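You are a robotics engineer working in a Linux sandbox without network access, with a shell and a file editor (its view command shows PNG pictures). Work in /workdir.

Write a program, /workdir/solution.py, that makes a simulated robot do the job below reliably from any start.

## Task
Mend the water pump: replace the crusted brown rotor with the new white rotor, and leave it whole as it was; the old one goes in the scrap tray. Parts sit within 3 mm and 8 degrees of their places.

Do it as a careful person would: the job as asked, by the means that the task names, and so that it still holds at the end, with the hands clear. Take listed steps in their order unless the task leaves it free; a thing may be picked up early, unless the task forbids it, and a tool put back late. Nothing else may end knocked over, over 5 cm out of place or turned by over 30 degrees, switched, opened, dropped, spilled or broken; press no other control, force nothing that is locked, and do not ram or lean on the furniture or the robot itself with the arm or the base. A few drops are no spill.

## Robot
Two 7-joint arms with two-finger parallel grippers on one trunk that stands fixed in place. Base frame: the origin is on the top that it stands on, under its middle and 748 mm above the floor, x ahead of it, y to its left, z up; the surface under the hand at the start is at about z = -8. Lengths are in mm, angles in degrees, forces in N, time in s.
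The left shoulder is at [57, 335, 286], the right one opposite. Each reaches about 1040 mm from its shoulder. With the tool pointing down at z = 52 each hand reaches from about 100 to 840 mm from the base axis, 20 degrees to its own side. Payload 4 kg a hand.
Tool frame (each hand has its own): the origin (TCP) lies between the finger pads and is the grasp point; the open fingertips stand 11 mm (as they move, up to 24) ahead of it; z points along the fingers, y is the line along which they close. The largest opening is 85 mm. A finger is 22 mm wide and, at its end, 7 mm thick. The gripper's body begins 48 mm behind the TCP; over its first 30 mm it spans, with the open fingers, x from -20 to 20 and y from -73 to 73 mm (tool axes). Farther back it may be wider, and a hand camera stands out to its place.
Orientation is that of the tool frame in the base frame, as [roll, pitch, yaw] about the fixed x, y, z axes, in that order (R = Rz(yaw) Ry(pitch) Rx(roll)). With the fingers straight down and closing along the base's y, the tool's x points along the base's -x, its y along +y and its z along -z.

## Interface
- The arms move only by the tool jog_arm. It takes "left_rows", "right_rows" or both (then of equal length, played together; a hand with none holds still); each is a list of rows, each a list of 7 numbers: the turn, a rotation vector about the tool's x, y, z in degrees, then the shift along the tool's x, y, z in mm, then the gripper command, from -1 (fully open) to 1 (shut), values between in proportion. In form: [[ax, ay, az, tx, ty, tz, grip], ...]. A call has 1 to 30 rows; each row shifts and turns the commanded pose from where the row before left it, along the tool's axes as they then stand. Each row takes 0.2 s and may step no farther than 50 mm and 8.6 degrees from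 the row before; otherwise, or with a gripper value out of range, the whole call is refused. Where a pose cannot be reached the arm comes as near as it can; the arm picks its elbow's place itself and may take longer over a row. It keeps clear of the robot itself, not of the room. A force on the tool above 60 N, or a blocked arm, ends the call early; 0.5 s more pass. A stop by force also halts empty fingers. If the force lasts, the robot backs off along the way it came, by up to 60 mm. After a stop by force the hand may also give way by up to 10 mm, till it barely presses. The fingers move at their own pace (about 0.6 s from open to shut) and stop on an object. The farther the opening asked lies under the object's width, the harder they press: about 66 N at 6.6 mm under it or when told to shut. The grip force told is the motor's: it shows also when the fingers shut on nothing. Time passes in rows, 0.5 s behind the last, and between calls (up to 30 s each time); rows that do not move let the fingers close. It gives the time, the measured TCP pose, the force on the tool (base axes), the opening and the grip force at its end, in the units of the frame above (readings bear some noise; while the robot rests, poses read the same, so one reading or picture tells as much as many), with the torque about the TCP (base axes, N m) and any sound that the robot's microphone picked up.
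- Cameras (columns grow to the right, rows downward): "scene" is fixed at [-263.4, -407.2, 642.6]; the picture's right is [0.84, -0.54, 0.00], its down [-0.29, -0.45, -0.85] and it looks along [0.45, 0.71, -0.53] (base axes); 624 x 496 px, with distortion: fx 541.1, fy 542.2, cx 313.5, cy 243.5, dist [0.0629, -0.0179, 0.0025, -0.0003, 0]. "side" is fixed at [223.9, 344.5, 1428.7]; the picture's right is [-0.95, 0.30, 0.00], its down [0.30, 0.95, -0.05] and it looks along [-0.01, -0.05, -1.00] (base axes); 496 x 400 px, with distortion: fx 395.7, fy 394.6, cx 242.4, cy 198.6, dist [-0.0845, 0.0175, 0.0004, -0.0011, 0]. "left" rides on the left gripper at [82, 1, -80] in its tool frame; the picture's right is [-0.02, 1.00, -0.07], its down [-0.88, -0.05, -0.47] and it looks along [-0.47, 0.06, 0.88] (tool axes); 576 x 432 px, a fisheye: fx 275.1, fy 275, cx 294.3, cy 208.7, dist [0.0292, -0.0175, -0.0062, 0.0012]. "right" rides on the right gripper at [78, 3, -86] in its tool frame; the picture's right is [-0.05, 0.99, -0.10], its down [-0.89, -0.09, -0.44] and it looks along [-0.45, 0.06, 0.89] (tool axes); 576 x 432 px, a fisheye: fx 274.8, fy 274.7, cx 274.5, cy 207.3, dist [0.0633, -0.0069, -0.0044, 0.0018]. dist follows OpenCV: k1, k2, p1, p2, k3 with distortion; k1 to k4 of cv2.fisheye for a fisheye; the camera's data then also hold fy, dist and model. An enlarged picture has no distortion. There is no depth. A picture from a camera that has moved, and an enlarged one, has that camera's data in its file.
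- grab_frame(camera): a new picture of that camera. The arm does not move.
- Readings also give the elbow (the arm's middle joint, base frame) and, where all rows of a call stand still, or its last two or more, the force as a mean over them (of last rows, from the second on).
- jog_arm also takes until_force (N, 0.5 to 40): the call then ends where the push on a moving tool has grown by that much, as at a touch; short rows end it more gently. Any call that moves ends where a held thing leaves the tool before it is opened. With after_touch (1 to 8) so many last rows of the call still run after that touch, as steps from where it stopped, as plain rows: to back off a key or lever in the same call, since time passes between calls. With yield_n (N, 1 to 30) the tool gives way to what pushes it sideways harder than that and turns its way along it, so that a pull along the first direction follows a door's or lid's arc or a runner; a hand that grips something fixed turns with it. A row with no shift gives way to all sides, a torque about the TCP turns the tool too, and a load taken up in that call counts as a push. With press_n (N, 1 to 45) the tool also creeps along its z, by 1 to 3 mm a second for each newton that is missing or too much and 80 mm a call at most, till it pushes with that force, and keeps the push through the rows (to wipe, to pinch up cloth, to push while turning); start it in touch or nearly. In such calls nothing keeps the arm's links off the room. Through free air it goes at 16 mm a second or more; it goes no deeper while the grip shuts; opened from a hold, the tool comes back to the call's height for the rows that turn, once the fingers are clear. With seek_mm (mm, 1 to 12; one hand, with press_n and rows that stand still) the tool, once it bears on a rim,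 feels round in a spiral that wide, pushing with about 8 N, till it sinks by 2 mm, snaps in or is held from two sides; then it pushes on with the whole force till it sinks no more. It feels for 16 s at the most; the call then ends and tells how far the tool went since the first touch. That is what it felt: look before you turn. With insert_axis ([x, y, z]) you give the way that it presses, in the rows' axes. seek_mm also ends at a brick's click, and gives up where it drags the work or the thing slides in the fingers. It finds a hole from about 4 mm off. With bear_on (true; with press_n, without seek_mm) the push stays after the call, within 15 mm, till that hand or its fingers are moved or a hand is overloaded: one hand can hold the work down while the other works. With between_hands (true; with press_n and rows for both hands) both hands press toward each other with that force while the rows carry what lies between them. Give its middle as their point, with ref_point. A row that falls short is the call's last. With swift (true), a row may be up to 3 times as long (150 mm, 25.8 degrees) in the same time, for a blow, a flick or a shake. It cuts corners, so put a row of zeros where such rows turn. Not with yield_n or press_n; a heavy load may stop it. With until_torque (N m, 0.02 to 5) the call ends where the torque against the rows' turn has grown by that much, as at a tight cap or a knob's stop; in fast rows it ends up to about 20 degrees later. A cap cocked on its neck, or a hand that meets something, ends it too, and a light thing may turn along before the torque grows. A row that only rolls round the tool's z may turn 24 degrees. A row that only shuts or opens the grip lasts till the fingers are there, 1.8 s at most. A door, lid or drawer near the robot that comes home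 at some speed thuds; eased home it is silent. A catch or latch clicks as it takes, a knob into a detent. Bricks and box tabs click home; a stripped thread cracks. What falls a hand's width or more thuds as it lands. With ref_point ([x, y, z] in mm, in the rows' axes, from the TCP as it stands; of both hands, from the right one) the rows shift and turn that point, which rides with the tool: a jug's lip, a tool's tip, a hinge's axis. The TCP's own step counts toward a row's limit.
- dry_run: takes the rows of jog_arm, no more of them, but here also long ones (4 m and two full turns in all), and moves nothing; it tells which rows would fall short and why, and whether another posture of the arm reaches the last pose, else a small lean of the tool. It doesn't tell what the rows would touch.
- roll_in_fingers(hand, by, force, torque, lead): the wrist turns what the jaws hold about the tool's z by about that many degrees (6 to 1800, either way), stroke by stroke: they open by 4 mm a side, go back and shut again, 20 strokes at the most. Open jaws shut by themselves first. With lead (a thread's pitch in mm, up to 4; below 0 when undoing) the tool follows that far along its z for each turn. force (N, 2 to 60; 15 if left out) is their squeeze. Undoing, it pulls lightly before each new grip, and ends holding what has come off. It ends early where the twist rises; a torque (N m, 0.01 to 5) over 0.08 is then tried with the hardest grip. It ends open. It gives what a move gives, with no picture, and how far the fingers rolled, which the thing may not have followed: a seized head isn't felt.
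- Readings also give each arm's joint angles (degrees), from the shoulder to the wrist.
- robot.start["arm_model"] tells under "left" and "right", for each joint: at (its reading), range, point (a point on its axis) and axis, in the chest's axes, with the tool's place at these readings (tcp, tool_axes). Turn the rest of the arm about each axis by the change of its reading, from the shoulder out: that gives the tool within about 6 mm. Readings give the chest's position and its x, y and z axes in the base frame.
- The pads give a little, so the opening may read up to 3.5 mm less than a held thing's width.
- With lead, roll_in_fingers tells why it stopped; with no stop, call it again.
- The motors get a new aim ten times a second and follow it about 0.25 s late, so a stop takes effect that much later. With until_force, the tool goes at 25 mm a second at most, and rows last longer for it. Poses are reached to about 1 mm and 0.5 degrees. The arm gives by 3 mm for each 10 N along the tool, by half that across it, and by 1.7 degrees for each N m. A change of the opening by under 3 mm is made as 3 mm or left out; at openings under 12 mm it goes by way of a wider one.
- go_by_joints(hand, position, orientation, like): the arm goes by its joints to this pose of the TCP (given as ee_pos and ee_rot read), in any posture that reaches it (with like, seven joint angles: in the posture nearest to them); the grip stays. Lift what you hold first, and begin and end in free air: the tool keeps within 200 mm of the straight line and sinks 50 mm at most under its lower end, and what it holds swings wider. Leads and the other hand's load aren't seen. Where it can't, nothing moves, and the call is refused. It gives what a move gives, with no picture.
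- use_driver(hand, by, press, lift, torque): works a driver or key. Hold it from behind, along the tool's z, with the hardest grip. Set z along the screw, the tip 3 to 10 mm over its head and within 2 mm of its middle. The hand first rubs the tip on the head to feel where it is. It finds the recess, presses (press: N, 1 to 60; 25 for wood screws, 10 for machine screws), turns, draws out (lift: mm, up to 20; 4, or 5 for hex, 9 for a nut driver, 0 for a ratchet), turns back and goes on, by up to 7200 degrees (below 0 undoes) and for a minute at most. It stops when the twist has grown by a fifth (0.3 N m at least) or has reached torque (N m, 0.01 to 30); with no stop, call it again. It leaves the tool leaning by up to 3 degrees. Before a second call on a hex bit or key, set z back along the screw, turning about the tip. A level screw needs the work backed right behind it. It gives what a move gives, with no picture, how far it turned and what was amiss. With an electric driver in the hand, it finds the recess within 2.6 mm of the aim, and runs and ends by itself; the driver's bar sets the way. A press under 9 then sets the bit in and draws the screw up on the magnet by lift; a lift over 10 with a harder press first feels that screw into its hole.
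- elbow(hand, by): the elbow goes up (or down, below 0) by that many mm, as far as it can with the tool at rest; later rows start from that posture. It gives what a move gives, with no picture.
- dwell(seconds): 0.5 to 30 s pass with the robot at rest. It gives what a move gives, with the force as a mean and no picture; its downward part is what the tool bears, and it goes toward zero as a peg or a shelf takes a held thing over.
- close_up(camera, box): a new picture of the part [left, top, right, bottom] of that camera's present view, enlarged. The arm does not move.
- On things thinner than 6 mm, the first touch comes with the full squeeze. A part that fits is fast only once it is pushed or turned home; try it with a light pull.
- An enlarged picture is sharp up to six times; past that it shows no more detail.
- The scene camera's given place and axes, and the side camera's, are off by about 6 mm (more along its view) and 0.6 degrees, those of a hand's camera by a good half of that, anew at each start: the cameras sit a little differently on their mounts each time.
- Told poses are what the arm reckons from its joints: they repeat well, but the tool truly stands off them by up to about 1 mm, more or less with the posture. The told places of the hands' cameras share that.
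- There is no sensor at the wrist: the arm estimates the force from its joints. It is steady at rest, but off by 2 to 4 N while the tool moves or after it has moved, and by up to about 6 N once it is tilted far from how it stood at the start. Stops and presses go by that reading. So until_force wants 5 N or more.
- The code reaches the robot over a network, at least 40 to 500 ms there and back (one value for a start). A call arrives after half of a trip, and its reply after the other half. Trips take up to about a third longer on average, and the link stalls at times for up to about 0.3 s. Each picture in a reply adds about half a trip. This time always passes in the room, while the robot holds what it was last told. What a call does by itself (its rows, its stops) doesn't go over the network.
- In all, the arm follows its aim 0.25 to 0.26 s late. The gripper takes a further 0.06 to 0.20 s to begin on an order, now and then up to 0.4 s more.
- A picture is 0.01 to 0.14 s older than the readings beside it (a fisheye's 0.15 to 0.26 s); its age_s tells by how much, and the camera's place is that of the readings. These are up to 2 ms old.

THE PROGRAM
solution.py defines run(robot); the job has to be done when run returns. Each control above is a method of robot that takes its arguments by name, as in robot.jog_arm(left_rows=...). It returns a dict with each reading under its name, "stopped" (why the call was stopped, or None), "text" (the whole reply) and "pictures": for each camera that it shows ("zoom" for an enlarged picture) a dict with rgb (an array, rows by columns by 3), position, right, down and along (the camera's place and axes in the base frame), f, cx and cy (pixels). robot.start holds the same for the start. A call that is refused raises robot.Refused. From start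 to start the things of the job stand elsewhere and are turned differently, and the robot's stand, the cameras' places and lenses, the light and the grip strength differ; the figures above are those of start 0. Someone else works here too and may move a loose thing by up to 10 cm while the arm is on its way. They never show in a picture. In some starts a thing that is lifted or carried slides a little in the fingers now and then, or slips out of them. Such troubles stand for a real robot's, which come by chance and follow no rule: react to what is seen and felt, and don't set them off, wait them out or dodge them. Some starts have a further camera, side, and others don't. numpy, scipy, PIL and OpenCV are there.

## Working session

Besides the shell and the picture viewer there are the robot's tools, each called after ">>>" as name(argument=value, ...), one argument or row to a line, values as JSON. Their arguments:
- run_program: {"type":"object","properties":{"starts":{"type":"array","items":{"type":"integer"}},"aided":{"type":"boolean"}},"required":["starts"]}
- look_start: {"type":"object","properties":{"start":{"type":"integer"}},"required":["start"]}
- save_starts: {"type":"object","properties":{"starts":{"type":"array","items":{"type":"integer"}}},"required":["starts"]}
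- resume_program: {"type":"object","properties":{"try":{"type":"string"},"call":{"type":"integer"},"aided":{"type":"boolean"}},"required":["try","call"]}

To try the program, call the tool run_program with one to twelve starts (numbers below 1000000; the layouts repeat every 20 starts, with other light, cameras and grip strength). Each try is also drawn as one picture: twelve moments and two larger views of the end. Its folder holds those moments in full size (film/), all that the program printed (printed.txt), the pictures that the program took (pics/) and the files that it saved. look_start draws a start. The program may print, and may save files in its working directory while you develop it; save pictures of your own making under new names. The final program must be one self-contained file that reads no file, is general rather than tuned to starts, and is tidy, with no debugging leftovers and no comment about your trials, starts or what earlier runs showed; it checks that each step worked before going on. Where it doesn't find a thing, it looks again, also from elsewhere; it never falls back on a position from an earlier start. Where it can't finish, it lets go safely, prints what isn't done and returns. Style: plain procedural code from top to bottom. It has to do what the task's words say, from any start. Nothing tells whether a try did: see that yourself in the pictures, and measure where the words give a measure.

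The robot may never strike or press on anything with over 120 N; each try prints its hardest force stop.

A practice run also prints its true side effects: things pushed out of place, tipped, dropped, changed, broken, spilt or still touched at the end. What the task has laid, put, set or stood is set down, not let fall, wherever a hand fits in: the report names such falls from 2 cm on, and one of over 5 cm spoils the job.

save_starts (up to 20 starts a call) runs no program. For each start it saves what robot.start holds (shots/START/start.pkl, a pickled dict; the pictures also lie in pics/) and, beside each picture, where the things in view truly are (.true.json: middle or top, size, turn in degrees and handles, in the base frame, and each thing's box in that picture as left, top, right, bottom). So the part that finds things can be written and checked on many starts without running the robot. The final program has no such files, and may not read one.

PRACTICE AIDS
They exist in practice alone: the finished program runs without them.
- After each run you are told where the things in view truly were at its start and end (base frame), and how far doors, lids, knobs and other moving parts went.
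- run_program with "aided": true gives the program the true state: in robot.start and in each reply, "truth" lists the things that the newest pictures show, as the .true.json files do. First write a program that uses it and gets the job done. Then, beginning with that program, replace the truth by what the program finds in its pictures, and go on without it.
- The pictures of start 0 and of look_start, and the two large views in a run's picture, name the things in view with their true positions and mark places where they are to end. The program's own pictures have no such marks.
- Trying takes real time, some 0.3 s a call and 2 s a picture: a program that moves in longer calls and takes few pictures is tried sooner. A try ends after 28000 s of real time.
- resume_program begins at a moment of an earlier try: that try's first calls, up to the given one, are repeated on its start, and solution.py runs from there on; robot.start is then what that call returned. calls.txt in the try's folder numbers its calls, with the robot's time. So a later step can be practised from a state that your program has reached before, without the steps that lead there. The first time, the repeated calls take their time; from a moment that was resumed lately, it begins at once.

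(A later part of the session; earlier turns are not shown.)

```bash
cd /workdir && cat src/e_motion.py src/f_pics.py
```

```text
# ---------------------------------------------------------------- moving an arm

def call(job, control, **arguments):
    try:
        reply = getattr(job.robot, control)(**arguments)
    except job.robot.Refused as why:
        raise Mishap(f"{control} was refused: {why}") from why
    job.readings.update({name: value for name, value in reply.items() if name.startswith(HANDS)})
    for line in reply["text"].splitlines():
        job.heard += re.findall("snap|pop", line) if line.startswith("heard") else []
    log_call(job, control, arguments, reply) #DBG
    return reply


def tool_pose(job, hand):
    turn = Rotation.from_euler("xyz", job.readings[hand + "_ee_rot"], degrees=True).as_matrix()
    return make_pose(job.readings[hand + "_ee_pos"], turn)


def gap(job, hand):
    return job.readings[hand + "_finger_gap"]


def wrist_roll(job, hand):
    return job.roll_sign[hand] * job.readings[hand + "_joint angles"][6]


def rows_through(job, hand, poses):
    rows = []
    for before, after in zip([job.aim[hand]] + poses, poses):
        step = np.linalg.inv(before) @ after
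        rows.append([*Rotation.from_matrix(step[:3, :3]).as_rotvec(degrees=True), *step[:3, 3],
                     np.clip(1 - 2 * job.opening[hand] / 85, -1, 1)])
    return {hand + "_rows": np.array(rows).tolist()}


def jog(job, hand, poses, **options):
    """Move through the poses; tells whether a touch that was asked for ended the move."""
    for done in range(0, len(poses), 30):
        stretch = poses[done:done + 30]
        reply = call(job, "jog_arm", **rows_through(job, hand, stretch), **options)
        why = reply["stopped"] or ("a pose was out of reach" if "out of reach" in reply["text"] else "")
        job.aim[hand] = tool_pose(job, hand) if why or "press_n" in options else stretch[-1]
        if "left the tool" in why:
            return lose(job, hand) if hand in job.held else move(job, hand, poses[-1], 8)
        if "as was asked" in why or (why and "seek_mm" in options):
            return True
        if "blocked" in why and job.aim[hand][2, 3] > CRUISE - 20:
            job.bumps.append(job.aim[hand][:3, 3])
        if why:
            raise Mishap(why)
    return False


def lose(job, hand):
    name = job.held.pop(hand)[0]
    job.last_seen[name] = tool_pose(job, hand)[:2, 3]
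    raise Mishap(f"the {name} left the fingers")


def move(job, hand, target, step=25.0, **options):
    return jog(job, hand, between(job.aim[hand], target, step), **options)


def settle(job, hand, target, within=0.7):
    """Correct the tool, in free air, till it reads the target."""
    for _ in range(4):
        distance, angle = apart(tool_pose(job, hand), target)
        if distance < within and angle < 0.8:
            break
        job.aim[hand] = tool_pose(job, hand)
        jog(job, hand, between(job.aim[hand], target) + [target])


def set_opening(job, hand, opening):
    if opening != job.opening[hand]:
        job.opening[hand] = opening
        jog(job, hand, [job.aim[hand]])


def feel_down(job, hand, target, force=6):
    return move(job, hand, target, 2.0, until_force=force)


# ---------------------------------------------------------------- finding a way

def arm_joints(job, hand, poses):
    """The elbow's and the wrist's places, from the shoulder, for tool poses with the elbow up."""
    wrist = poses[:, :3, 3] - HAND_LENGTH * poses[:, :3, 2] - job.shoulder[hand]
    span, out = np.linalg.norm(wrist, axis=1), np.linalg.norm(wrist[:, :2], axis=1)
    rise = np.arctan2(wrist[:, 2], out) + np.arccos(
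        np.clip((UPPER_ARM ** 2 + span ** 2 - FOREARM ** 2) / (2 * UPPER_ARM * span), -1, 1))
    return UPPER_ARM * np.c_[wrist[:, :2] * (np.cos(rise) / out)[:, None], np.sin(rise)], wrist


def arm_posture(job, hand, poses):
    """Shoulder-to-wrist span, wrist bend and wrist roll for tool poses."""
    poses = np.array(poses)
    elbow, wrist = arm_joints(job, hand, poses)
    forearm = np.einsum("ni,nij->jn", wrist - elbow, poses[:, :3, :3])
    return np.linalg.norm(wrist, axis=1), np.degrees(np.arctan2(np.hypot(*forearm[:2]), forearm[2])), bearing(forearm)


def in_reach(job, hand, poses, spare=0):
    span, bend, roll = arm_posture(job, hand, poses)
    return bool(np.all((span > 250 + spare) & (span < 726 - spare) & (bend < 113) & (abs(roll) < 162 - spare))
                and np.all(abs(np.diff(roll)) < 150))


def hand_balls(opening):
    """Balls (x, y, z, radius) that cover the hand, in the tool frame."""
    tip, half = fingertip(opening), opening / 2
    quarter = [(6, half + 4, tip - 5, 5), (4, half + 7, tip - 16, 9), (4, half + 9, tip - 30, 10),
               (4, half + 17, tip - 46, 16), (4, half / 2 + 38, -42, 16), (4, 57, -62, 17), (4, 57, -82, 15),
               (0, 25, -68, 22)]
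    rest = [(0, 0, -105, 42), (0, 0, -150, 44), (0, 0, -200, 46), (0, 0, -255, 50), (0, 0, -310, 60),
            (84, 0, -92, 27), (55, 0, -110, 20), (55, 25, -160, 28), (55, -25, -160, 28), (-42, 0, -100, 28)]
    return np.array([(a * x, b * y, z, r) for x, y, z, r in quarter for a in (-1, 1) for b in (-1, 1)] + rest)


def load_balls(load):
    if not load:
        return np.zeros((0, 4))
    part = PARTS[load[0]]
    a, r = np.arange(8) * np.pi / 4, part["radius"] - 5
    points = np.vstack([np.c_[r * np.cos(a), r * np.sin(a), np.full(8, z)] for z in (5, part["height"] - 5)])
    return np.c_[apply(load[1], points), np.full(16, 7)]


def blocks(job, skip=()):
    """Everything that is known to stand on the table, as upright blocks."""
    found = list(ROBOT_BLOCKS)
    for x, y, _ in job.shoulder.values():
        found += [(x, y, 0, 54, 54, 0, 14), (x, y, 0, 0, 0, 52, 350)]
    if job.pump is not None and "pump" not in skip:
        yaw = bearing(job.pump[:, 0])
        found += [(*apply(job.pump, [x, y, 0])[:2], yaw, *size) for x, y, _, *size in PUMP_BLOCKS]
        found += [(*job.pump[:2, 3], 0, 0, 0, PARTS[name]["radius"], PARTS[name]["seat"] + PARTS[name]["height"])
                  for name in job.fitted if name not in skip]
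    if job.tray is not None and "tray" not in skip:
        x, y, yaw, length, width = job.tray
        for a, b in ((1, 0), (-1, 0), (0, 1), (0, -1)):
            middle = turned(z=yaw)[:2, :2] @ [a * (length - 3), b * (width - 3)] + [x, y]
            found.append((*middle, yaw, 3 if a else length, 3 if b else width, 0, 30))
        found.append((*job.tray, 0, 4))
    for name, pose in job.loose.items():
        if name not in skip:
            part = PARTS[name]
            middle, across = middle_of(part, pose), np.hypot(*pose[:2, 2])
            top = middle[2] - job.table + abs(pose[2, 2]) * part["height"] / 2 + across * part["radius"]
            rounding = part["radius"] * abs(pose[2, 2])
            found.append((*middle[:2], bearing(pose[:, 2]), across * part["height"] / 2, part["radius"] - rounding,
                          rounding, top))
    return found


def beside(block, points):
    """Level distance of points from a block, below 0 inside it."""
    x, y, yaw, length, width, rounding, _ = block
    over = np.abs((points[..., :2] - [x, y]) @ turned(z=yaw)[:2, :2]) - [length, width]
    return np.linalg.norm(np.maximum(over, 0), axis=-1) + np.minimum(over.max(-1), 0) - rounding


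def on_map(layer, points):
    cells = np.clip(np.rint((points[..., :2] - MAP_CORNER) / CELL).astype(int), 0, np.array(layer.shape) - 1)
    return layer[cells[..., 0], cells[..., 1]]


def ball_places(poses, balls):
    poses = np.array(poses)
    return np.einsum("nij,bj->nbi", poses[:, :3, :3], balls[:, :3]) + poses[:, None, :3, 3]


def clearance(job, poses, balls, skip=()):
    """The least room between the balls, carried by the tool through the poses, and the things on the table."""
    places = ball_places(poses, balls)
    height = places[..., 2] - job.table
    room = (height - on_map(job.relief, places)) / 1.7
    for block in blocks(job, skip):
        out, up = beside(block, places), height - block[6]
        room = np.minimum(room, np.hypot(np.maximum(out, 0), np.maximum(up, 0)) + np.minimum(np.maximum(out, up), 0))
    return (room - balls[:, 3]).min()


def over_table(job, pose, balls):
    return (apply(pose, balls[:, :3])[:, 2] - balls[:, 3]).min() - job.table


def within_joints(job, hand, poses):
    """Whether the arm, by its model, can go on from where it is through the poses."""
    span, bend, roll = arm_posture(job, hand, [job.aim[hand]] + poses)
    roll = np.unwrap(roll, period=360) + 360 * round((wrist_roll(job, hand) - roll[0]) / 360)
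    return (abs(roll).max() < max(168, abs(roll[0]) + 2) and bend.max() < max(115, bend[0] + 1)
            and min(246, span[0] - 1) < span.min() and span.max() < max(730, span[0] + 1))


def rehearse(job, hand, poses):
    """What the robot's own dry run says of a way."""
    picks = sorted(set(np.linspace(0, len(poses) - 1, 30).round().astype(int)))
    try:
        return call(job, "dry_run", **rows_through(job, hand, [poses[i] for i in picks]))["text"]
    except Mishap:
        return "would fall short"


def nears_bump(job, way):
    """Whether a way leads back to where an arm was once blocked."""
    distances = [np.linalg.norm(np.array(way)[:, :3, 3] - bump, axis=1) for bump in job.bumps]
    return any(distance.min() < min(70, distance[0] - 5) for distance in distances)


def ways(job, hand, target):
    """Clear ways to the target: up, across and down, or else straight."""
    start, base = job.aim[hand], job.shoulder[hand][:2]
    balls = np.vstack([hand_balls(gap(job, hand)), load_balls(job.held.get(hand))])
    lowest = max(pose[2, 3] + max(0, LOW - over_table(job, pose, balls)) for pose in (start, target))
    sides = [pose[:2, 3] - base for pose in (start, target)]
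    outward = sum(side / np.linalg.norm(side) for side in sides)
    middle = (start[:2, 3] + target[:2, 3]) / 2
    vias = [middle, base + 300 * outward / np.linalg.norm(outward), middle + [90, 0], np.array([280, 0.15 * base[1]])]
    wanted = min(15, clearance(job, [start, target], balls) - 1)

    def clear(way):
        return clearance(job, way, balls) >= wanted and not nears_bump(job, [start] + way)

    def arch(via, long_way, height):
        up, down = (shifted(pose, z=height - pose[2, 3]) for pose in (start, target))
        across = between(up, down, long_way=long_way)
        if via is not middle:
            turning = make_pose([*via, height], across[(len(across) - 1) // 2][:3, :3])
            across = between(up, turning) + between(turning, down)
        return between(start, up) + across + between(down, target)

    for choice in itertools.product(vias, (False, True)):
        yield from itertools.islice(filter(clear, (arch(*choice, lowest + z) for z in (0, 30, 60, 100, 160))), 1)
    yield from filter(clear, [between(start, target)])


def follow(job, hand, target, onward=()):
    """Go to the target by a way from which the arm can also go onward; tells whether there was one."""
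    if apart(job.aim[hand], tool_pose(job, hand))[0] > 3:
        job.aim[hand] = tool_pose(job, hand)
    rise = max(0, CRUISE - 10 - job.aim[hand][2, 3])
    if abs(job.readings[hand + "_joint angles"][2]) > (65 if rise else 40):
        move(job, hand, shifted(job.aim[hand], z=rise))
        untwist(job, hand, job.aim[hand])
    tail = [pose for a, b in zip([target, *onward], onward) for pose in between(a, b)]
    for way in ways(job, hand, target):
        if not within_joints(job, hand, way + tail):
            continue
        verdict = rehearse(job, hand, way + tail)
        if "no clear posture" in verdict:
            break
        if "fall short" not in verdict:
            jog(job, hand, way + [target])
            settle(job, hand, target, 2.5)
            return True
    log("no way", hand, target) #DBG
    return False


def arm_bearing(job, hand, place):
    return bearing(place[:2] - job.shoulder[hand][:2])


def untwist(job, hand, pose):
    """Go by the joints to a pose in free air, with the arm in one upright plane; tells whether it could."""
    way = arm_bearing(job, hand, apply(pose, [0, 0, -HAND_LENGTH]))
    roll, sign = arm_posture(job, hand, [pose])[2][0], job.roll_sign[hand]
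    try:
        call(job, "go_by_joints", hand=hand, position=pose[:3, 3].tolist(),
             orientation=Rotation.from_matrix(pose[:3, :3]).as_euler("xyz", degrees=True).tolist(),
             like=np.array([sign * way, 0, 0, 95, 0, 85, sign * roll]).tolist())
    except Mishap:
        log("go_by_joints refused") #DBG
        return False
    job.aim[hand] = tool_pose(job, hand)
    return True


def draw_in(job, hand):
    """Bring a hand from where it hangs at the start toward its shoulder."""
    if hand not in job.drawn_in:
        job.drawn_in.add(hand)
        way = arm_bearing(job, hand, job.aim[hand][:, 3])
        place = job.shoulder[hand] + 310 * turned(z=way)[:, 0]
        pose = pointing_down([*place[:2], HIGH], way + np.clip(wrist_roll(job, hand), -120, 120))
        if not untwist(job, hand, pose):
            follow(job, hand, pose)


def from_arm(job, hand, target, place):
    """Level distance of a place from the arm when that reaches to the target."""
    wrist = apply(target, [0, 0, -HAND_LENGTH])
    arm = np.vstack([np.linspace(job.shoulder[hand], wrist, 20), target[:3, 3]])
    return np.linalg.norm(arm[:, :2] - place[:2], axis=1).min()


def beyond_table(job, pose):
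    """How far the hand stands out over what isn't known to be open table."""
    return on_map(job.beyond, apply(pose, hand_balls(85)[:, :3])).max()


def make_room(job, hand, target):
    """Take the other arm aside if it is near where this hand is going; tells whether it is out of the way."""
    idle = other(hand)
    base = job.shoulder[idle]
    elbow_room = min(230, from_arm(job, hand, target, base) - 30)
    if (from_arm(job, hand, target, job.aim[idle][:, 3]) > 270
            and from_arm(job, hand, target, job.readings[idle + "_elbow"]) > elbow_room):
        return True
    draw_in(job, idle)
    roll, choices = np.clip(wrist_roll(job, idle), -80, 80), []
    for out, way in itertools.product((230, 290, 340), range(-100, 101, 10)):
        pose = pointing_down([*(base + out * turned(z=way)[:, 0])[:2], CRUISE], way + roll)
        elbow = base + arm_joints(job, idle, pose[None])[0][0]
        crowding = (max(0, 370 - from_arm(job, hand, target, pose[:, 3]))
                    + 2 * max(0, 240 - from_arm(job, hand, target, elbow)))
        risk = beyond_table(job, pose) * (0.3 if out < 250 else 5)
        choices.append((crowding + risk + 0.1 * apart(job.aim[idle], pose)[0], pose))
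    for _, pose in sorted(choices, key=first)[:4]:
        if apart(job.aim[idle], pose)[0] < 30 or follow(job, idle, pose):
            break
    return from_arm(job, hand, target, job.aim[idle][:, 3]) > 200


def travel(job, hand, target, onward=()):
    draw_in(job, hand)
    return make_room(job, hand, target) and follow(job, hand, target, onward)


def other(hand):
    return HANDS[1 - HANDS.index(hand)]


# ---------------------------------------------------------------- taking pictures

def as_mounted(job, hand, picture):
    return dict(remounted(picture, job.mount[hand]), tool=tool_pose(job, hand), opening=gap(job, hand))


def hand_camera(job, hand, tool):
    """The data of a hand's camera with the tool at a pose."""
    lens = job.lens[hand]
    carried = tool @ np.linalg.inv(lens["tool"])
    right, down, along = (carried[:3, :3] @ camera_axes(lens)).T
    return remounted(dict(lens, position=apply(carried, lens["position"]), right=right, down=down, along=along),
                     job.mount[hand])


def wide_picture(job, hand):
    return as_mounted(job, hand, call(job, "grab_frame", camera=hand)["pictures"][hand])


def close_picture(job, hand, place, radius):
    """An enlarged picture of what lies round a place, or None where that is out of view."""
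    camera = hand_camera(job, hand, tool_pose(job, hand))
    pixel = project(camera, place)
    if not in_frame(camera, pixel, 6):
        return None
    half = max(radius * camera["f"] / np.linalg.norm(place - camera["position"]), 36)
    size = camera["rgb"].shape[1::-1]
    box = np.clip([pixel - half, pixel + half], 0, size).astype(int).ravel().tolist()
    return with_edges(as_mounted(job, hand, call(job, "close_up", camera=hand, box=box)["pictures"]["zoom"]))
```

```bash
cd /workdir && cat src/g_map.py src/h_find.py
```

```text
# ---------------------------------------------------------------- mapping the table

def depth_in(mask):
    return cv2.distanceTransform(mask.astype(np.uint8), cv2.DIST_L2, 5).clip(0, 1000) * CELL


def grown(mask, radius):
    return depth_in(~mask) <= radius


def opened(mask, radius):
    return grown(depth_in(mask) > radius, radius)


def closed(mask, radius):
    return depth_in(grown(mask, radius)) > radius


def peaks(layer, least, spacing):
    """Places where a layer of the map is highest, the highest first."""
    layer = layer.astype(float)
    while layer.max() > least:
        place = MAP[np.unravel_index(np.argmax(layer), layer.shape)]
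        layer[np.linalg.norm(MAP - place, axis=2) < spacing] = least
        yield place


def blobs(mask, least, most):
    """The places covered by each patch of the mask whose area lies in a range, the largest first."""
    _, labels, stats, _ = cv2.connectedComponentsWithStats(mask.astype(np.uint8), connectivity=4)
    areas = stats[:, cv2.CC_STAT_AREA] * CELL ** 2
    return [labels == i for i in np.argsort(-areas) if i and least <= areas[i] <= most]


def patches(mask, least, most=np.inf):
    return sum(blobs(mask, least, most), np.zeros(mask.shape)) > 0


def top_view(job, picture, height=0):
    """The picture laid on the map at a height: colours as log ratios to the table's, and where it shows any."""
    points = np.dstack([MAP, np.full(MAP.shape[:2], job.table + height)])
    pixels = project(picture, points)
    shown = in_frame(picture, pixels, 2)
    if "tool" in picture:
        rays = (points - picture["position"]) @ picture["tool"][:3, :3]
        shown &= rays[..., 0] > -0.55 * rays[..., 2]
    colours = sample(np.log(picture["rgb"].astype(np.float32) + 8), pixels)
    near = np.linalg.norm(MAP[shown] - [200, 0], axis=1)
    return colours - np.median(colours[shown][near <= np.percentile(near, 45)], axis=0), shown


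def hidden_by(job, picture, things, margin=0):
    """The part of the map that blocks hide from a camera."""
    mask = np.zeros(MAP.shape[:2], np.uint8)
    foot, height = np.array(picture["position"][:2]), picture["position"][2] - job.table
    a = np.radians(np.arange(5, 360, 10))
    circle = np.c_[np.cos(a), np.sin(a)]
    for x, y, yaw, length, width, rounding, top in things:
        rim = (np.sign(circle) * [length, width] + circle * (rounding + margin)) @ turned(z=yaw)[:2, :2].T + [x, y]
        corners = np.vstack([rim, foot + (rim - foot) * height / max(height - top, 0.05 * height)])
        cv2.fillConvexPoly(mask, cv2.convexHull(np.rint((corners - MAP_CORNER) / CELL).astype(np.int32)[:, ::-1]), 1)
    return mask > 0


def bare_table(tint, shown):
    """Where a top view shows the plain table."""
    smooth = cv2.GaussianBlur(tint, (0, 0), 1.0)
    rough = cv2.morphologyEx(smooth, cv2.MORPH_GRADIENT, np.ones((3, 3))).max(2) > 0.11
    plain = shown & ~rough & (np.ptp(smooth, axis=2) < 0.22) & (smooth.mean(2) > -0.9)
    return patches(opened(plain, 6), 110 ** 2)


def chart(job, picture):
    """Enter in the map what a wide picture shows besides the known things."""
    tint, shown = top_view(job, picture)
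    bare, hidden = bare_table(tint, shown), hidden_by(job, picture, blocks(job), 8)
    job.seen |= bare & ~hidden
    shown = depth_in(shown) > 8
    job.charted |= shown
    job.clutter = np.where(shown, ~bare, job.clutter) & ~hidden
    bulky = patches(closed(opened(job.clutter, 10), 30), 90 ** 2)
    job.beyond = depth_in(grown(bulky, 20) | ~job.charted)
    depth = depth_in(job.clutter)
    job.relief = np.where(job.beyond > 0, np.minimum(1.4 * job.beyond, 290), np.where(depth > 5, depth.clip(0, 18), -200))
    return job.clutter & shown


def green_places(job, pictures):
    """Where the strainer on the pump may be, the likeliest first."""
    votes = np.zeros(MAP.shape[:2], np.float32)
    for picture in pictures:
        tint, shown = top_view(job, picture, PARTS["strainer"]["seat"] + 28)
        green = shown & (tint[..., 1] - tint[..., ::2].max(2) > 0.2)
        for patch in blobs(closed(green, 6), 28 ** 2, 110 ** 2):
            votes += np.exp(-(np.linalg.norm(MAP - MAP[patch].mean(0), axis=2) / 25) ** 2)
    return list(peaks(np.tanh(votes) * np.exp(-MAP[..., 0].clip(250) / 250), 0.1, 50))


def tray_in(job, picture):
    """The red tray's middle, yaw, half length and half width, or None."""
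    tint, shown = top_view(job, picture, 27)
    red = shown & (tint[..., 0] - tint[..., 1] > 0.55) & (tint[..., 1] - tint[..., 2] < 0.5 * (tint[..., 0] - tint[..., 1]))
    for patch in blobs(closed(red, 6), 80 ** 2, 135 ** 2):
        (x, y), size, yaw = cv2.minAreaRect(MAP[patch].astype(np.float32))
        if 75 < min(size) and max(size) < 160:
            return x, y, yaw, size[0] / 2, size[1] / 2
    return None


def pump_yaw(job, picture, place):
    """The way that the pump's spout points, from the outline of its board and the dark spout."""
    covered = ~bare_table(*top_view(job, picture))
    light = top_view(job, picture, 58)[0].max(2)

    def score(yaw):
        board = hidden_by(job, picture, [(*place, yaw, *PUMP_BLOCKS[0][3:])], 5)
        spout = place + np.outer(np.arange(40, 60), turned(z=yaw)[:2, 0])
        return covered[board].mean() - 0.02 * on_map(light, spout).mean()

    return max(range(-180, 180, 3), key=score)


# ---------------------------------------------------------------- finding things

def view_poses(job, hand, place, height, yaw):
    """Tool poses from which the hand's camera sees a place, the handiest first."""
    offsets = [np.zeros(2)] + [out * turned(z=way)[:2, 0] for out in (60, 130, 220) for way in range(0, 360, 45)]
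    choices = itertools.product(offsets, range(-180, 180, 30))
    for offset, turn in sorted(choices, key=lambda choice: np.linalg.norm(choice[0]) + 0.9 * abs(choice[1])):
        pose = pointing_down(place + [*offset, height], yaw + turn)
        camera = hand_camera(job, hand, pose)
        ray = (place - camera["position"]) @ pose[:3, :3]
        if (in_reach(job, hand, [pose], 25) and ray[0] > -0.52 * ray[2] and in_frame(camera, project(camera, place), 60)
                and beyond_table(job, pose) < 45 and clearance(job, [pose], hand_balls(85)) > 12):
            yield pose


def look_at(job, hand, place, height, yaw=None):
    """Take a hand to where its camera sees a place; tells whether it could."""
    if yaw is None:
        yaw = arm_bearing(job, hand, place)
    poses = view_poses(job, hand, np.array(place, float), height, yaw)
    return any(travel(job, hand, pose) for pose in itertools.islice(poses, 5))


def roam(job, near, *others):
    """Take a camera over some places, then over what it hasn't shown yet, the nearest first.
    Yields the hand that looks and its wide picture."""
    unseen = np.exp(-np.linalg.norm(MAP - near, axis=2) / 200) * (abs(MAP[..., 0] - 190) < 290)
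    unseen *= np.all([beside(block, MAP) > 20 for block in blocks(job)], axis=0)
    places = [near, *others]
    for _ in range(24):
        unseen *= (job.beyond == 0) | ~job.charted
        place = places.pop(0) if places else next(peaks(cv2.GaussianBlur(unseen, (0, 0), 25), -1, 1))
        unseen[np.linalg.norm(MAP - place, axis=2) < 90] *= 0.2
        hands = [hand for hand in (job.main, other(job.main)) if hand not in job.held]
        hands.sort(key=lambda hand: np.linalg.norm(job.shoulder[hand][:2] - place) > 720)
        hand = next((hand for hand in hands if look_at(job, hand, [*place, job.table], 310)), None)
        if hand:
            picture = wide_picture(job, hand)
            shown = (depth_in(top_view(job, picture)[1]) > 35) & ~hidden_by(job, picture, blocks(job), 20)
            unseen[shown & (np.linalg.norm(MAP - picture["position"][:2], axis=2) < 280)] *= 0.05
            yield hand, picture


def spun(name, pose):
    """The pose at the turns about the part's axis that look different."""
    spins = (0, 10, -10, 20, -20, 30) if "vanes" in PARTS[name] else (0,)
    return [pose @ make_pose(0, turned(z=spin)) for spin in spins]


def sight(job, hand, name, pose, span, rise=0, tips=()):
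    """Fit a part near a pose to a new picture; it may be off in height by rise, and perhaps tipped about
    the fingers' closing line by one of the tips. Gives (match, pose)."""
    part = visible(job, name)
    picture = close_picture(job, hand, middle_of(part, pose), np.hypot(part["radius"], part["height"] / 2) + span + 3)
    starts = [shifted(start, z=z) for start in spun(name, pose) for z in range(-rise, rise + 1, 3)]
    fit = best_fit(part, starts, picture, span, (rise, 0))
    log_fit(job, "sight", name, picture, fit, pose) #DBG
    if tips and fit[0] < 0.9:
        x, y, z = tool_pose(job, hand)[:3, :3].T
        starts = [nudged(part, fit[1] if fit[0] > FOUND else pose, np.r_[0, 0, 0, tip * y]) for tip in tips]
        tipped = best_fit(part, starts, picture, span, (5, 5), np.array([x, z]))
        log_fit(job, "tipped", name, picture, tipped, pose) #DBG
        if tipped[0] > fit[0] + 0.06 and max(apart(tipped[1], fit[1])) > 1.3:
            return tipped
    return fit


def visible(job, name):
    """The part without the edges that the pump hides while the part is in it."""
    part = PARTS[name]
    if name in job.fitted and "vanes" in part:
        return dict(part, tubes=part["tubes"][1:], rims=part["rims"][2:])
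    return part


def calibrate(job, hand, name, pose):
    """Find how the hand's camera sits on its bracket, from several views of a part at a known height."""
    part, views = PARTS[name], []
    place, way = middle_of(part, pose), arm_bearing(job, hand, pose[:, 3])
    turn = np.copysign(100, wrap(yaw_and_swing(job.aim[hand])[0] - way))
    for height, aside, yaw in ((90, 0, way + turn), (170, 70, way), (90, 0, way - turn), (90, 0, way)):
        if look_at(job, hand, place + aside * turned(z=way + 180)[:, 0], height, yaw):
            score, seen = sight(job, hand, name, pose, 18, 15)
            if score > FOUND:
                views.append((hand_camera(job, hand, tool_pose(job, hand)), middle_of(part, seen)))
    if len(views) < 2:
        raise Mishap(f"the {name} isn't where it seemed to be")

    def misses(x):
        errors = [x[:6] / [4, 4, 8, 0.4, 0.4, 0.4]]
        for camera, seen in views:
            true = remounted(camera, x[:6])
            errors.append(((place + [*x[6:], 0] - true["position"]) @ camera_axes(true)
                           - (seen - camera["position"]) @ camera_axes(camera)) / 0.4)
        return np.concatenate(errors)

    x = least_squares(misses, np.zeros(8), loss="soft_l1").x
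    log("calibrated", hand, x, misses(x)[6:] * 0.4) #DBG
    job.mount[hand] = x[:6]
    return shifted(pose, *x[6:])


def touch_top(job, hand, pose):
    """The height of the strainer's top, by a light touch with shut fingers."""
    top = pointing_down(apply(pose, [0, 0, PARTS["strainer"]["height"] + fingertip(12)]), yaw_and_swing(job.aim[hand])[0])
    set_opening(job, hand, 12)
    touched = travel(job, hand, shifted(top, z=26)) and move(job, hand, shifted(top, z=-20), 1.6, until_force=6)
    height = tool_pose(job, hand)[2, 3] - fingertip(12)
    move(job, hand, shifted(job.aim[hand], z=40))
    set_opening(job, hand, 85)
    if not touched:
        raise Mishap("the pump isn't where it seemed to be")
    return height


def hand_for(job, place):
    return min(HANDS, key=lambda hand: abs(np.linalg.norm(job.shoulder[hand][:2] - place[:2]) - 500))


def spot_pump(job):
    """The rough pose of the green strainer on the pump."""
    fixed = [picture for camera, picture in job.robot.start["pictures"].items() if camera not in HANDS]
    guesses = green_places(job, fixed + list(job.lens.values()))[:2] or [np.array(LOOKOUTS[0])]
    job.main, job.pump = hand_for(job, guesses[0]), None
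    for hand, picture in roam(job, *guesses):
        job.tray = tray_in(job, picture) or job.tray
        for place in green_places(job, [picture])[:3]:
            score, pose = sight(job, hand, "strainer", make_pose([*place, job.table + STRAINER["seat"]]), 24, 24)
            if score > FOUND:
                job.pump = make_pose(pose[:3, 3], turned(z=pump_yaw(job, picture, pose[:2, 3])))
                chart(job, picture)
                return pose
        chart(job, picture)
    raise Missing("the pump is nowhere to be seen")


def find_pump(job):
    """Find the pump's exact place, and with it the table's height."""
    pose, seat = spot_pump(job), STRAINER["seat"]
    job.main = hand_for(job, pose[:, 3])
    for height in (260, 130):
        if not look_at(job, job.main, pose[:3, 3], height):
            raise Mishap("the pump is out of reach")
        score, pose = sight(job, job.main, "strainer", pose, 18, 15)
        if score < FOUND:
            raise Mishap("the pump isn't where it seemed to be")
    job.table = touch_top(job, job.main, pose) - seat - STRAINER["height"]
    place = calibrate(job, job.main, "strainer", make_pose([*pose[:2, 3], job.table + seat]))[:2, 3]
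    look_at(job, job.main, [*place, job.table], 310)
    picture = wide_picture(job, job.main)
    job.pump = make_pose([*place, job.table], turned(z=pump_yaw(job, picture, place)))
    chart(job, picture)
    log("pump", job.pump, "table", job.table) #DBG


def find_tray(job):
    near = job.pump[:2, 3] if job.tray is None else np.array(job.tray[:2])
    for _, picture in roam(job, near):
        tray = tray_in(job, picture)
        job.tray = tray or job.tray
        chart(job, picture)
        if tray:
            log("tray", tray) #DBG
            return
    raise Missing("the scrap tray is nowhere to be seen")


def resting(name, place, turn):
    """The pose of a part that rests, so turned, with its middle over a place."""
    part = PARTS[name]
    low = min(z * turn[2, 2] - radius * np.hypot(*turn[:2, 2]) for radius, z in [(0, 0), *part["rims"]])
    return make_pose(place - np.r_[turn[:2, 2] * part["height"] / 2, low], turn)


def identify(job, picture, name, place):
    """Fit a part, standing or lying near a place, to a picture. Gives (match, pose)."""
    part = PARTS[name]
    fits = [best_fit(part, spun(name, resting(name, place, np.eye(3))), picture, 21, (1, 0))]
    for tilt in part["rests"] if fits[0][0] < SURE else ():
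        poses = [resting(name, place, turned(z=way) @ turned(y=tilt)) for way in range(0, 360, 5 if tilt < 180 else 360)]
        play = (1, 3 * (tilt < 180))
        fits.append(best_fit(part, spun(name, best_fit(part, poses, picture, 21, play)[1]), picture, 2, play))
    log("scores", [fit[0] * 100 for fit in fits]) #DBG
    log_fit(job, "identify", name, picture, max(fits, key=first), make_pose(place)) #DBG
    return max(fits, key=first)


def nooks(job):
    """Places in the tray and on the pump's board, which the map doesn't show."""
    x, y, yaw, length, width = job.tray
    corners = np.array([[a, b, 1] for a in (-1, 1) for b in (-1, 1)])
    return [*apply(make_pose([x, y, job.table], turned(z=yaw)), corners * [0.4 * length, 0.4 * width, TRAY_FLOOR]),
            *apply(job.pump, corners * [55, 22, BOARD])]


def likely_places(job, picture, name, near, tried):
    """Where in a wide picture a loose part may be, the likeliest first."""
    radius, eye = PARTS[name]["radius"], np.array(picture["position"])
    depth = depth_in(chart(job, picture)) * (abs(MAP[..., 0] - 190) < 290)
    alone = patches(job.clutter | ~job.charted, 18 ** 2, 100 ** 2)
    doubt = abs(depth - radius - 3) + 0.2 * job.beyond - 6 * job.seen - 8 * alone
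    choices = [(on_map(doubt, spot), np.r_[spot + (eye[:2] - spot) * radius / (eye[2] - job.table), job.table])
               for spot in peaks(depth, 9, 45)]
    if name in job.last_seen:
        choices += [(6, place) for place in nooks(job) if np.linalg.norm(place[:2] - near) < 150]
    choices = [(odds + 0.02 * np.linalg.norm(place[:2] - near)
                + 8 * sum(np.linalg.norm((place - old)[:2]) < 25 for old in tried), place) for odds, place in choices]
    log_map(job, picture, [np.r_[p[:2], o] for o, p in sorted(choices, key=first)[:8]]) #DBG
    return [place for odds, place in sorted(choices, key=first)[:3] if odds < 8 + len(tried)]


def back_in_pump(job, name):
    """Whether a part that was lost over the pump has dropped into its seat."""
    seat = shifted(job.pump, z=PARTS[name]["seat"])
    if not look_at(job, job.main, middle_of(PARTS[name], seat), 110):
        return False
    job.fitted.insert(0, name)
    if sight(job, job.main, name, seat, 3)[0] < FOUND + 0.1:
        job.fitted.remove(name)
    return name in job.fitted


def find_part(job, name):
    """Search the table for a loose part. The cover and the ring may turn out to have parted."""
    near, tried = job.last_seen.get(name, job.pump[:2, 3]), list(job.empty)
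    pieces = ["cover", "filter ring"] * ("halves" in PARTS[name])
    if name in job.last_seen and np.linalg.norm(near - job.pump[:2, 3]) < 40 and back_in_pump(job, name):
        return
    for hand, wide in roam(job, near):
        for place in likely_places(job, wide, name, near, tried):
            tried.append(place)
            picture = close_picture(job, hand, place + [0, 0, 20], 55)
            if picture is None:
                continue
            depths = (0,) if job.mount[hand].any() else (-7, 0, 7)
            score, pose, found = max(((*identify(job, remounted(picture, [0, 0, depth, 0, 0, 0]), piece, place), piece)
                                      for piece in [name, *pieces] for depth in depths), key=first)
            if score > FOUND:
                job.loose[found], job.last_seen[found] = pose, pose[:2, 3]
                chart(job, wide)
                if found == name:
                    return
                job.to_fit[-2:-1] = pieces
                job.last_seen.update({piece: near for piece in pieces if piece != found})
                raise Mishap("the ring has come off the cover")
    raise Missing(f"the {name} is nowhere to be seen")


def find_strays(job):
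    for name in ["old rotor", *job.to_fit]:
        if name not in [*job.fitted, *job.loose, *map(first, job.held.values())]:
            find_part(job, name)
```

```bash
cd /workdir && cat src/i_task.py src/y_begin.py; cat build.sh
```

```text
# ---------------------------------------------------------------- taking and putting parts

def whereabouts(job, name):
    return shifted(job.pump, z=PARTS[name]["seat"]) if name in job.fitted else job.loose[name]


def awkwardness(job, hand, name, tool):
    """A cost for gripping or leaving a part at a tool pose: little room for the hand or the arm, a long turn of
    the wrist, a lean."""
    balls = np.vstack([hand_balls(PARTS[name]["width"] + spare) for spare in (0, SPARE)])
    skip = ("pump", *job.fitted) if name in job.fitted else (name,)
    if over_table(job, tool, balls) < 2.5 or not in_reach(job, hand, [tool, shifted(tool, z=HOVER + 15)], 4):
        return np.inf
    room = clearance(job, [shifted(tool, z=z) for z in np.linspace(0, HOVER, 4)], balls, skip)
    trunk, other_arm = (from_arm(job, hand, tool, place) for place in (np.zeros(2), job.shoulder[other(hand)]))
    if room < 0.5 or trunk < 25:
        return np.inf
    turn, lean = abs(arm_posture(job, hand, [tool])[2][0]), 180 - tilt_of(tool)
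    return 12 * max(0, 12 - room) + 2 * max(0, 130 - trunk) + max(0, 220 - other_arm) + turn / 2 + lean


def handiest(choices, costs):
    return [choices[i] for i in np.argsort(costs)[:10] if costs[i] < np.inf]


def grips(job, hand, name, pose, manner):
    """Tool poses in which the hand can grip a part, the handiest first. The manner is "straight" from above,
    "righting" (leaning so that the part can be turned up by a quarter) or "anyhow"."""
    part, tilt, heading = PARTS[name], tilt_of(pose), bearing(pose[:, 2])
    if manner != "anyhow" and (manner == "straight") != (tilt < 6):
        return []
    turn_up = (tilt if tilt < 110 else tilt - 90) * (manner == "righting")
    leans = (0,) if manner == "straight" else turn_up / 2 + np.array([0, 6, -6, 12, -12, 24, -24])
    if 6 < tilt < 174:
        ways = [way for lean in leans for way in ((heading, -lean), (heading + 180, lean))]
    elif manner == "straight" and "vanes" in part:
        ways = [(bearing(pose[:, 0]) + turn, 0) for turn in range(0, 360, 60)]
    else:
        ways = itertools.product(arm_bearing(job, hand, job.pump[:, 3]) + np.arange(0, 360, 20),
                                 {side * lean for lean in leans for side in (1, -1)})
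    middle = apply(pose, [0, 0, part["hold" if manner == "straight" else "waist"]])
    tools, costs = [], []
    for yaw, lean in ways:
        tools.append(pointing_down(middle, yaw, lean) @ make_pose([0, 0, part["bite"] - fingertip(part["width"])]))
        standing = shifted(np.linalg.inv(pose) @ tools[-1], z=job.table)
        stands = turn_up != tilt or over_table(job, standing, hand_balls(part["width"])) > 3
        costs.append(awkwardness(job, hand, name, tools[-1]) + 2 * abs(abs(lean) - turn_up / 2) if stands else np.inf)
    return handiest(tools, costs)


def look_again(job, hand, name, pose, span):
    """A part's exact pose, close to where it was."""
    score, found = sight(job, hand, name, pose, span, tips=(0, 5, -5) * (name in job.loose))
    if score < FOUND:
        job.loose.pop(name, None)
        job.empty.append(middle_of(PARTS[name], pose))
        raise Mishap(f"the {name} isn't where it was")
    if name in job.loose:
        job.loose[name] = found
    return found


def grasp(job, hand, name, manner):
    """Close a hand on a part; tells whether the hand could get at it."""
    part, pose = PARTS[name], whereabouts(job, name)
    if not job.mount[hand].any() and grips(job, hand, name, pose, manner):
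        pose = calibrate(job, hand, name, job.loose.pop(name))
        job.loose[name] = pose
    for _ in range(3):
        tool = next((tool for tool in grips(job, hand, name, pose, manner)
                     if travel(job, hand, shifted(tool, z=HOVER), [tool])), None)
        if tool is None:
            return False
        set_opening(job, hand, part["width"] + SPARE)
        grip, before, pose = np.linalg.inv(pose) @ tool, pose, look_again(job, hand, name, pose, 12)
        if np.all(np.array(apart(before, pose)) < [4, 10]):
            break
    settle(job, hand, shifted(pose @ grip, z=HOVER), 1)
    if move(job, hand, pose @ grip, 5, until_force=9):
        raise Mishap(f"the fingers met something on their way to the {name}")
    jog(job, hand, [job.aim[hand]])
    pose = look_again(job, hand, name, pose, 4)
    settle(job, hand, pose @ grip)
    set_opening(job, hand, part["width"] - 12)
    if abs(gap(job, hand) - part["width"]) > 4:
        set_opening(job, hand, part["width"] + SPARE)
        raise Mishap(f"the fingers missed the {name}")
    if name in job.fitted:
        job.pump[:2, 3] = (job.pump[:2, 3] + pose[:2, 3]) / 2
        job.fitted.remove(name)
    job.loose.pop(name, None)
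    job.held[hand] = name, np.linalg.inv(tool_pose(job, hand)) @ pose
    move(job, hand, shifted(job.aim[hand], z=16), 2.5)
    move(job, hand, shifted(job.aim[hand], z=part["guide"]), 8)
    return True


def check_load(job, hand):
    """See how the held part sits in the fingers now."""
    name, load = job.held[hand]
    if gap(job, hand) < PARTS[name]["width"] - 9:
        lose(job, hand)
    score, pose = sight(job, hand, name, tool_pose(job, hand) @ load, 10, tips=range(-28, 29, 4))
    if score > FOUND:
        job.held[hand] = name, np.linalg.inv(tool_pose(job, hand)) @ pose


def held_straight(job, hand):
    """Whether the held part is upright in the fingers, with their tips high enough to put it into the pump."""
    name, load = job.held[hand]
    part = PARTS[name]
    corners = apply(np.linalg.inv(load), [[x, 0, fingertip(part["width"])] for x in (-11, 11)])
    return tilt_of(load) > 165 and corners[:, 2].min() > part["hold"] - part["bite"] - 2.5


def placing(job, hand, place, yaw, tip=0):
    """The tool pose, at a yaw, that rests the held part on a place, upright or tipped over."""
    name, load = job.held[hand]
    turn = turned(z=yaw) @ turned(y=tip) @ turned(z=-bearing(load[1]) - 90)
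    return resting(name, place, turn) @ np.linalg.inv(load)


def let_go(job, hand):
    name, load = job.held.pop(hand)
    job.last_seen[name] = (tool_pose(job, hand) @ load)[:2, 3]
    set_opening(job, hand, PARTS[name]["width"] + SPARE)
    move(job, hand, shifted(job.aim[hand], z=HOVER), 15)


def put_down(job, hand, places, lying=False):
    """Leave the held part on one of some places, the first preferred; tells whether the hand could get to any."""
    name, load = job.held[hand]
    tips = PARTS[name]["rests"][0] * np.array([1, -1]) if lying else (0, 11, -11)
    choices, costs = [], []
    for (rank, place), yaw, tip in itertools.product(enumerate(places), range(0, 360, 20), tips):
        tool = placing(job, hand, place, yaw, tip)
        cost = awkwardness(job, hand, name, tool) + 6 * rank + 8 * abs(tip)
        if cost < np.inf and (not lying or grips(job, hand, name, tool @ load, "righting")):
            choices.append((tool, place, yaw, tip))
            costs.append(cost)
    for tool, place, yaw, tip in handiest(choices, costs):
        if travel(job, hand, shifted(tool, z=LOW + 5), [tool]):
            break
    else:
        return False
    check_load(job, hand)
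    tool = placing(job, hand, place, yaw, tip)
    move(job, hand, shifted(tool, z=LOW))
    touched = move(job, hand, shifted(tool, z=7), 5, until_force=9) or feel_down(job, hand, shifted(tool, z=-6))
    if not touched or tool_pose(job, hand)[2, 3] > tool[2, 3] + 4:
        raise Mishap(f"the {name} found no footing")
    job.loose[name] = placing(job, hand, place, yaw, tip * lying) @ job.held[hand][1]
    let_go(job, hand)
    return True


def free_spots(job, hands):
    """Places with plenty of bare table round them that the hands can reach, the best first."""
    room = depth_in(job.seen & ~job.clutter & (job.beyond == 0))
    for block in blocks(job):
        room = np.minimum(room, beside(block, MAP) - 0.1 * min(block[6], 400))
    worth = room.clip(0, 75) - 0.1 * np.linalg.norm(MAP - job.pump[:2, 3], axis=2)
    for hand in hands:
        worth -= 0.5 * (abs(np.linalg.norm(MAP - job.shoulder[hand][:2], axis=2) - 470) - 120).clip(0)
    spots = itertools.islice(peaks(np.where(room > 36, worth, -999), -999, 45), 14)
    return [np.r_[spot, job.table] for spot in spots]


def park(job, hand, hands):
    """Stand the held part on a free spot where the hands can take it."""
    if not any(put_down(job, hand, free_spots(job, hands), lying) for lying in (False, True)):
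        raise Mishap(f"there is no room for the {job.held[hand][0]}")


def fetch(job, hand, name):
    """Get a part upright into a hand, gripped straight from above; till that can be done, either hand moves it."""
    for _ in range(6):
        if hand in job.held and held_straight(job, hand):
            return
        for holder in list(job.held):
            park(job, holder, {hand, holder})
        helpers = (hand,) if name in job.fitted else (hand, other(hand))
        if not any(grasp(job, helper, name, manner) for manner in ("straight", "righting", "anyhow") for helper in helpers):
            break
    raise Mishap(f"no hand can get at the {name}")


# ---------------------------------------------------------------- the steps of the job

def open_pump(job):
    """Pull off what lies over the old rotor, from the top down, and stand it on the table."""
    for hand in list(job.held):
        park(job, hand, [hand])
    for name in job.fitted[:-1]:
        if not grasp(job, job.main, name, "straight"):
            raise Mishap(f"the {name} is out of reach")
        park(job, job.main, [job.main])


def in_tray(job, name):
    return name in job.loose and beside((*job.tray, 0, 0), middle_of(PARTS[name], job.loose[name])) < -10


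def scrap(job, name):
    """Stand a part in the middle of the tray, till it is seen there."""
    for _ in range(4):
        for hand in list(job.held):
            park(job, hand, [hand])
        find_tray(job)
        if in_tray(job, name):
            return
        place = np.array([*job.tray[:2], job.table + TRAY_FLOOR])
        tool = pointing_down(place + [0, 0, 57], arm_bearing(job, job.main, place))
        hand = job.main if in_reach(job, job.main, [tool], 10) else other(job.main)
        if name in job.fitted:
            fetch(job, job.main, name)
        fetch(job, hand, name)
        if not put_down(job, hand, [place]):
            raise Mishap("the scrap tray is out of reach")
        look_again(job, hand, name, job.loose[name], 6)
    raise Mishap(f"the {name} doesn't stay in the scrap tray")


def insert(job, name):
    """Lower a part into its seat in the pump, turned as it was, and let it go."""
    hand, part = job.main, PARTS[name]
    fetch(job, hand, name)
    seat, way = shifted(job.pump, z=part["seat"]), arm_bearing(job, hand, job.pump[:, 3])
    turn = wrap(yaw_and_swing(seat @ np.linalg.inv(job.held[hand][1]))[0] - way)
    for yaw in (way + ((turn + 30) % 60 - 30 if "vanes" in part else turn), way):
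        tool = placing(job, hand, seat[:3, 3], yaw)
        if travel(job, hand, shifted(tool, z=part["guide"] + 16), [tool]):
            break
    else:
        raise Mishap("the pump is out of reach")
    check_load(job, hand)
    if not held_straight(job, hand):
        raise Mishap(f"the {name} has slid in the fingers")
    tool = placing(job, hand, seat[:3, 3], yaw)
    settle(job, hand, shifted(tool, z=part["guide"] + 4))
    feel_down(job, hand, shifted(tool, z=-3), 8)
    log("high", tool_pose(job, hand)[:3, 3] - tool[:3, 3]) #DBG
    if tool_pose(job, hand)[2, 3] > tool[2, 3] + 3:
        jog(job, hand, [job.aim[hand]] * 10, press_n=9, seek_mm=4)
        miss = tool_pose(job, hand)[:3, 3] - tool[:3, 3]
        log("sought", miss) #DBG
        if miss[2] > 3:
            raise Mishap(f"the {name} doesn't go in")
        job.pump[:2, 3] += miss[:2] / 2
        move(job, hand, shifted(job.aim[hand], z=3))
    let_go(job, hand)
    job.fitted.insert(0, name)


def push_home(job, name):
    """Press on a part in the pump with the fingertips, and feel that its top is as low as it should be."""
    hand, part = job.main, PARTS[name]
    opening, top = (13, part["vanes"][3]) if "vanes" in part else (24, 21 if name == "cover" else part["height"])
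    tool = pointing_down(apply(job.pump, [0, 0, part["seat"] + top + fingertip(opening)]), yaw_and_swing(job.aim[hand])[0])
    set_opening(job, hand, opening)
    if not travel(job, hand, shifted(tool, z=part["height"] - top + 10), [tool]):
        raise Mishap("the pump is out of reach")
    if not feel_down(job, hand, shifted(tool, z=-5)):
        job.fitted.remove(name)
        raise Mishap(f"the {name} isn't in the pump")
    log("top", tool_pose(job, hand)[:3, 3] - tool[:3, 3]) #DBG
    if tool_pose(job, hand)[2, 3] < tool[2, 3] + 3.5:
        jog(job, hand, [job.aim[hand]] * 10, press_n=44)
    proud = tool_pose(job, hand)[2, 3] - tool[2, 3]
    log("pressed", tool_pose(job, hand)[:3, 3] - tool[:3, 3]) #DBG
    move(job, hand, shifted(tool, z=HOVER), 8)
    if proud > (1.5 if job.heard[-1:] == ["snap"] or "snaps" not in part else 0.4):
        raise Mishap(f"the {name} doesn't go home")


def close_pump(job):
    """Put the next part into the pump."""
    name = job.to_fit[0]
    job.heard.clear()
    insert(job, name)
    push_home(job, name)
    job.to_fit.remove(name)


def lift_hands(job):
    for hand in HANDS:
        job.aim[hand] = tool_pose(job, hand)
        if job.aim[hand][2, 3] < CRUISE - 20:
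            move(job, hand, shifted(job.aim[hand], z=min(HOVER, CRUISE - job.aim[hand][2, 3])), 8)


def attempt(job, step, *arguments):
    """Do a step; if it goes wrong, find what has strayed and do it again from there."""
    for tries in range(1, TRIES + 1):
        try:
            log("STEP", step.__name__, *arguments) #DBG
            if tries > 1:
                lift_hands(job)
            if step not in (find_pump, find_tray):
                find_strays(job)
            step(job, *arguments)
            return
        except Mishap as mishap:
            log_mishap() #DBG
            if tries == TRIES or isinstance(mishap, Missing):
                raise


def withdraw(job):
    """Set down whatever is still held, and take the hands clear."""
    for hand in list(job.held):
        with suppress(Mishap):
            lift_hands(job)
            park(job, hand, [hand])
    for hand in list(job.held):
        with suppress(Mishap):
            feel_down(job, hand, shifted(job.aim[hand], z=job.table - job.aim[hand][2, 3]))
            let_go(job, hand)
    with suppress(Mishap):
        lift_hands(job)


def begin(robot):
    """All that the program keeps in mind while it works."""
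    nowhere = np.zeros(MAP.shape[:2], bool)
    job = SimpleNamespace(
        robot=robot, readings=dict(robot.start), heard=[], bumps=[], empty=[], drawn_in=set(),
        aim={}, opening={}, lens={}, mount={}, shoulder={}, roll_sign={},
        table=-8.0, pump=None, tray=None, charted=nowhere.copy(), seen=nowhere.copy(), clutter=nowhere.copy(),
        held={}, loose={}, last_seen={}, fitted=["strainer", "cover with the ring", "old rotor"],
        to_fit=["new rotor", "cover with the ring", "strainer"])
    chest = make_pose(robot.start["chest position"], np.array(robot.start["chest axes"]).T)
    for hand in HANDS:
        arm = robot.start["arm_model"][hand]
        job.aim[hand], job.opening[hand], job.mount[hand] = tool_pose(job, hand), 85, np.zeros(6)
        job.shoulder[hand] = apply(chest, [*arm["point"][0][:2], arm["point"][1][2]])
        job.roll_sign[hand] = -np.sign(np.dot(arm["axis"][6], arm["tool_axes"][2]))
    job.main = min(HANDS, key=lambda hand: abs(job.aim[hand][1, 3]))
    for hand in (other(job.main), job.main):
        job.lens[hand] = wide_picture(job, hand)
    for picture in robot.start["pictures"].values():
        job.tray = job.tray or tray_in(job, picture)
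    for picture in job.lens.values():
        chart(job, picture)
    return job


def run(robot):
    job = begin(robot)
    try:
        draw_in(job, job.main)
        attempt(job, find_pump)
        attempt(job, find_tray)
        attempt(job, open_pump)
        attempt(job, scrap, "old rotor")
        while job.to_fit:
            attempt(job, close_pump)
        attempt(job, scrap, "old rotor")
        print("The pump is mended and the old rotor is in the scrap tray.")
    except Mishap as why:
        undone = ["the old rotor isn't in the scrap tray"] * (not in_tray(job, "old rotor"))
        undone += [f"the {name} isn't fitted" for name in job.to_fit]
        print(f"Stopped, as {why}. Not done: {'; '.join(undone) or 'the last check'}.")
    withdraw(job)
    log_end(job) #DBG
#!/bin/bash
cd /workdir; cat src/*.py dev/dbg.py > lib.py
if [ "$1" = final ]; then cat src/*.py | grep -v '#DBG' > solution.py; else cp lib.py solution.py; fi
python dev/names.py
```

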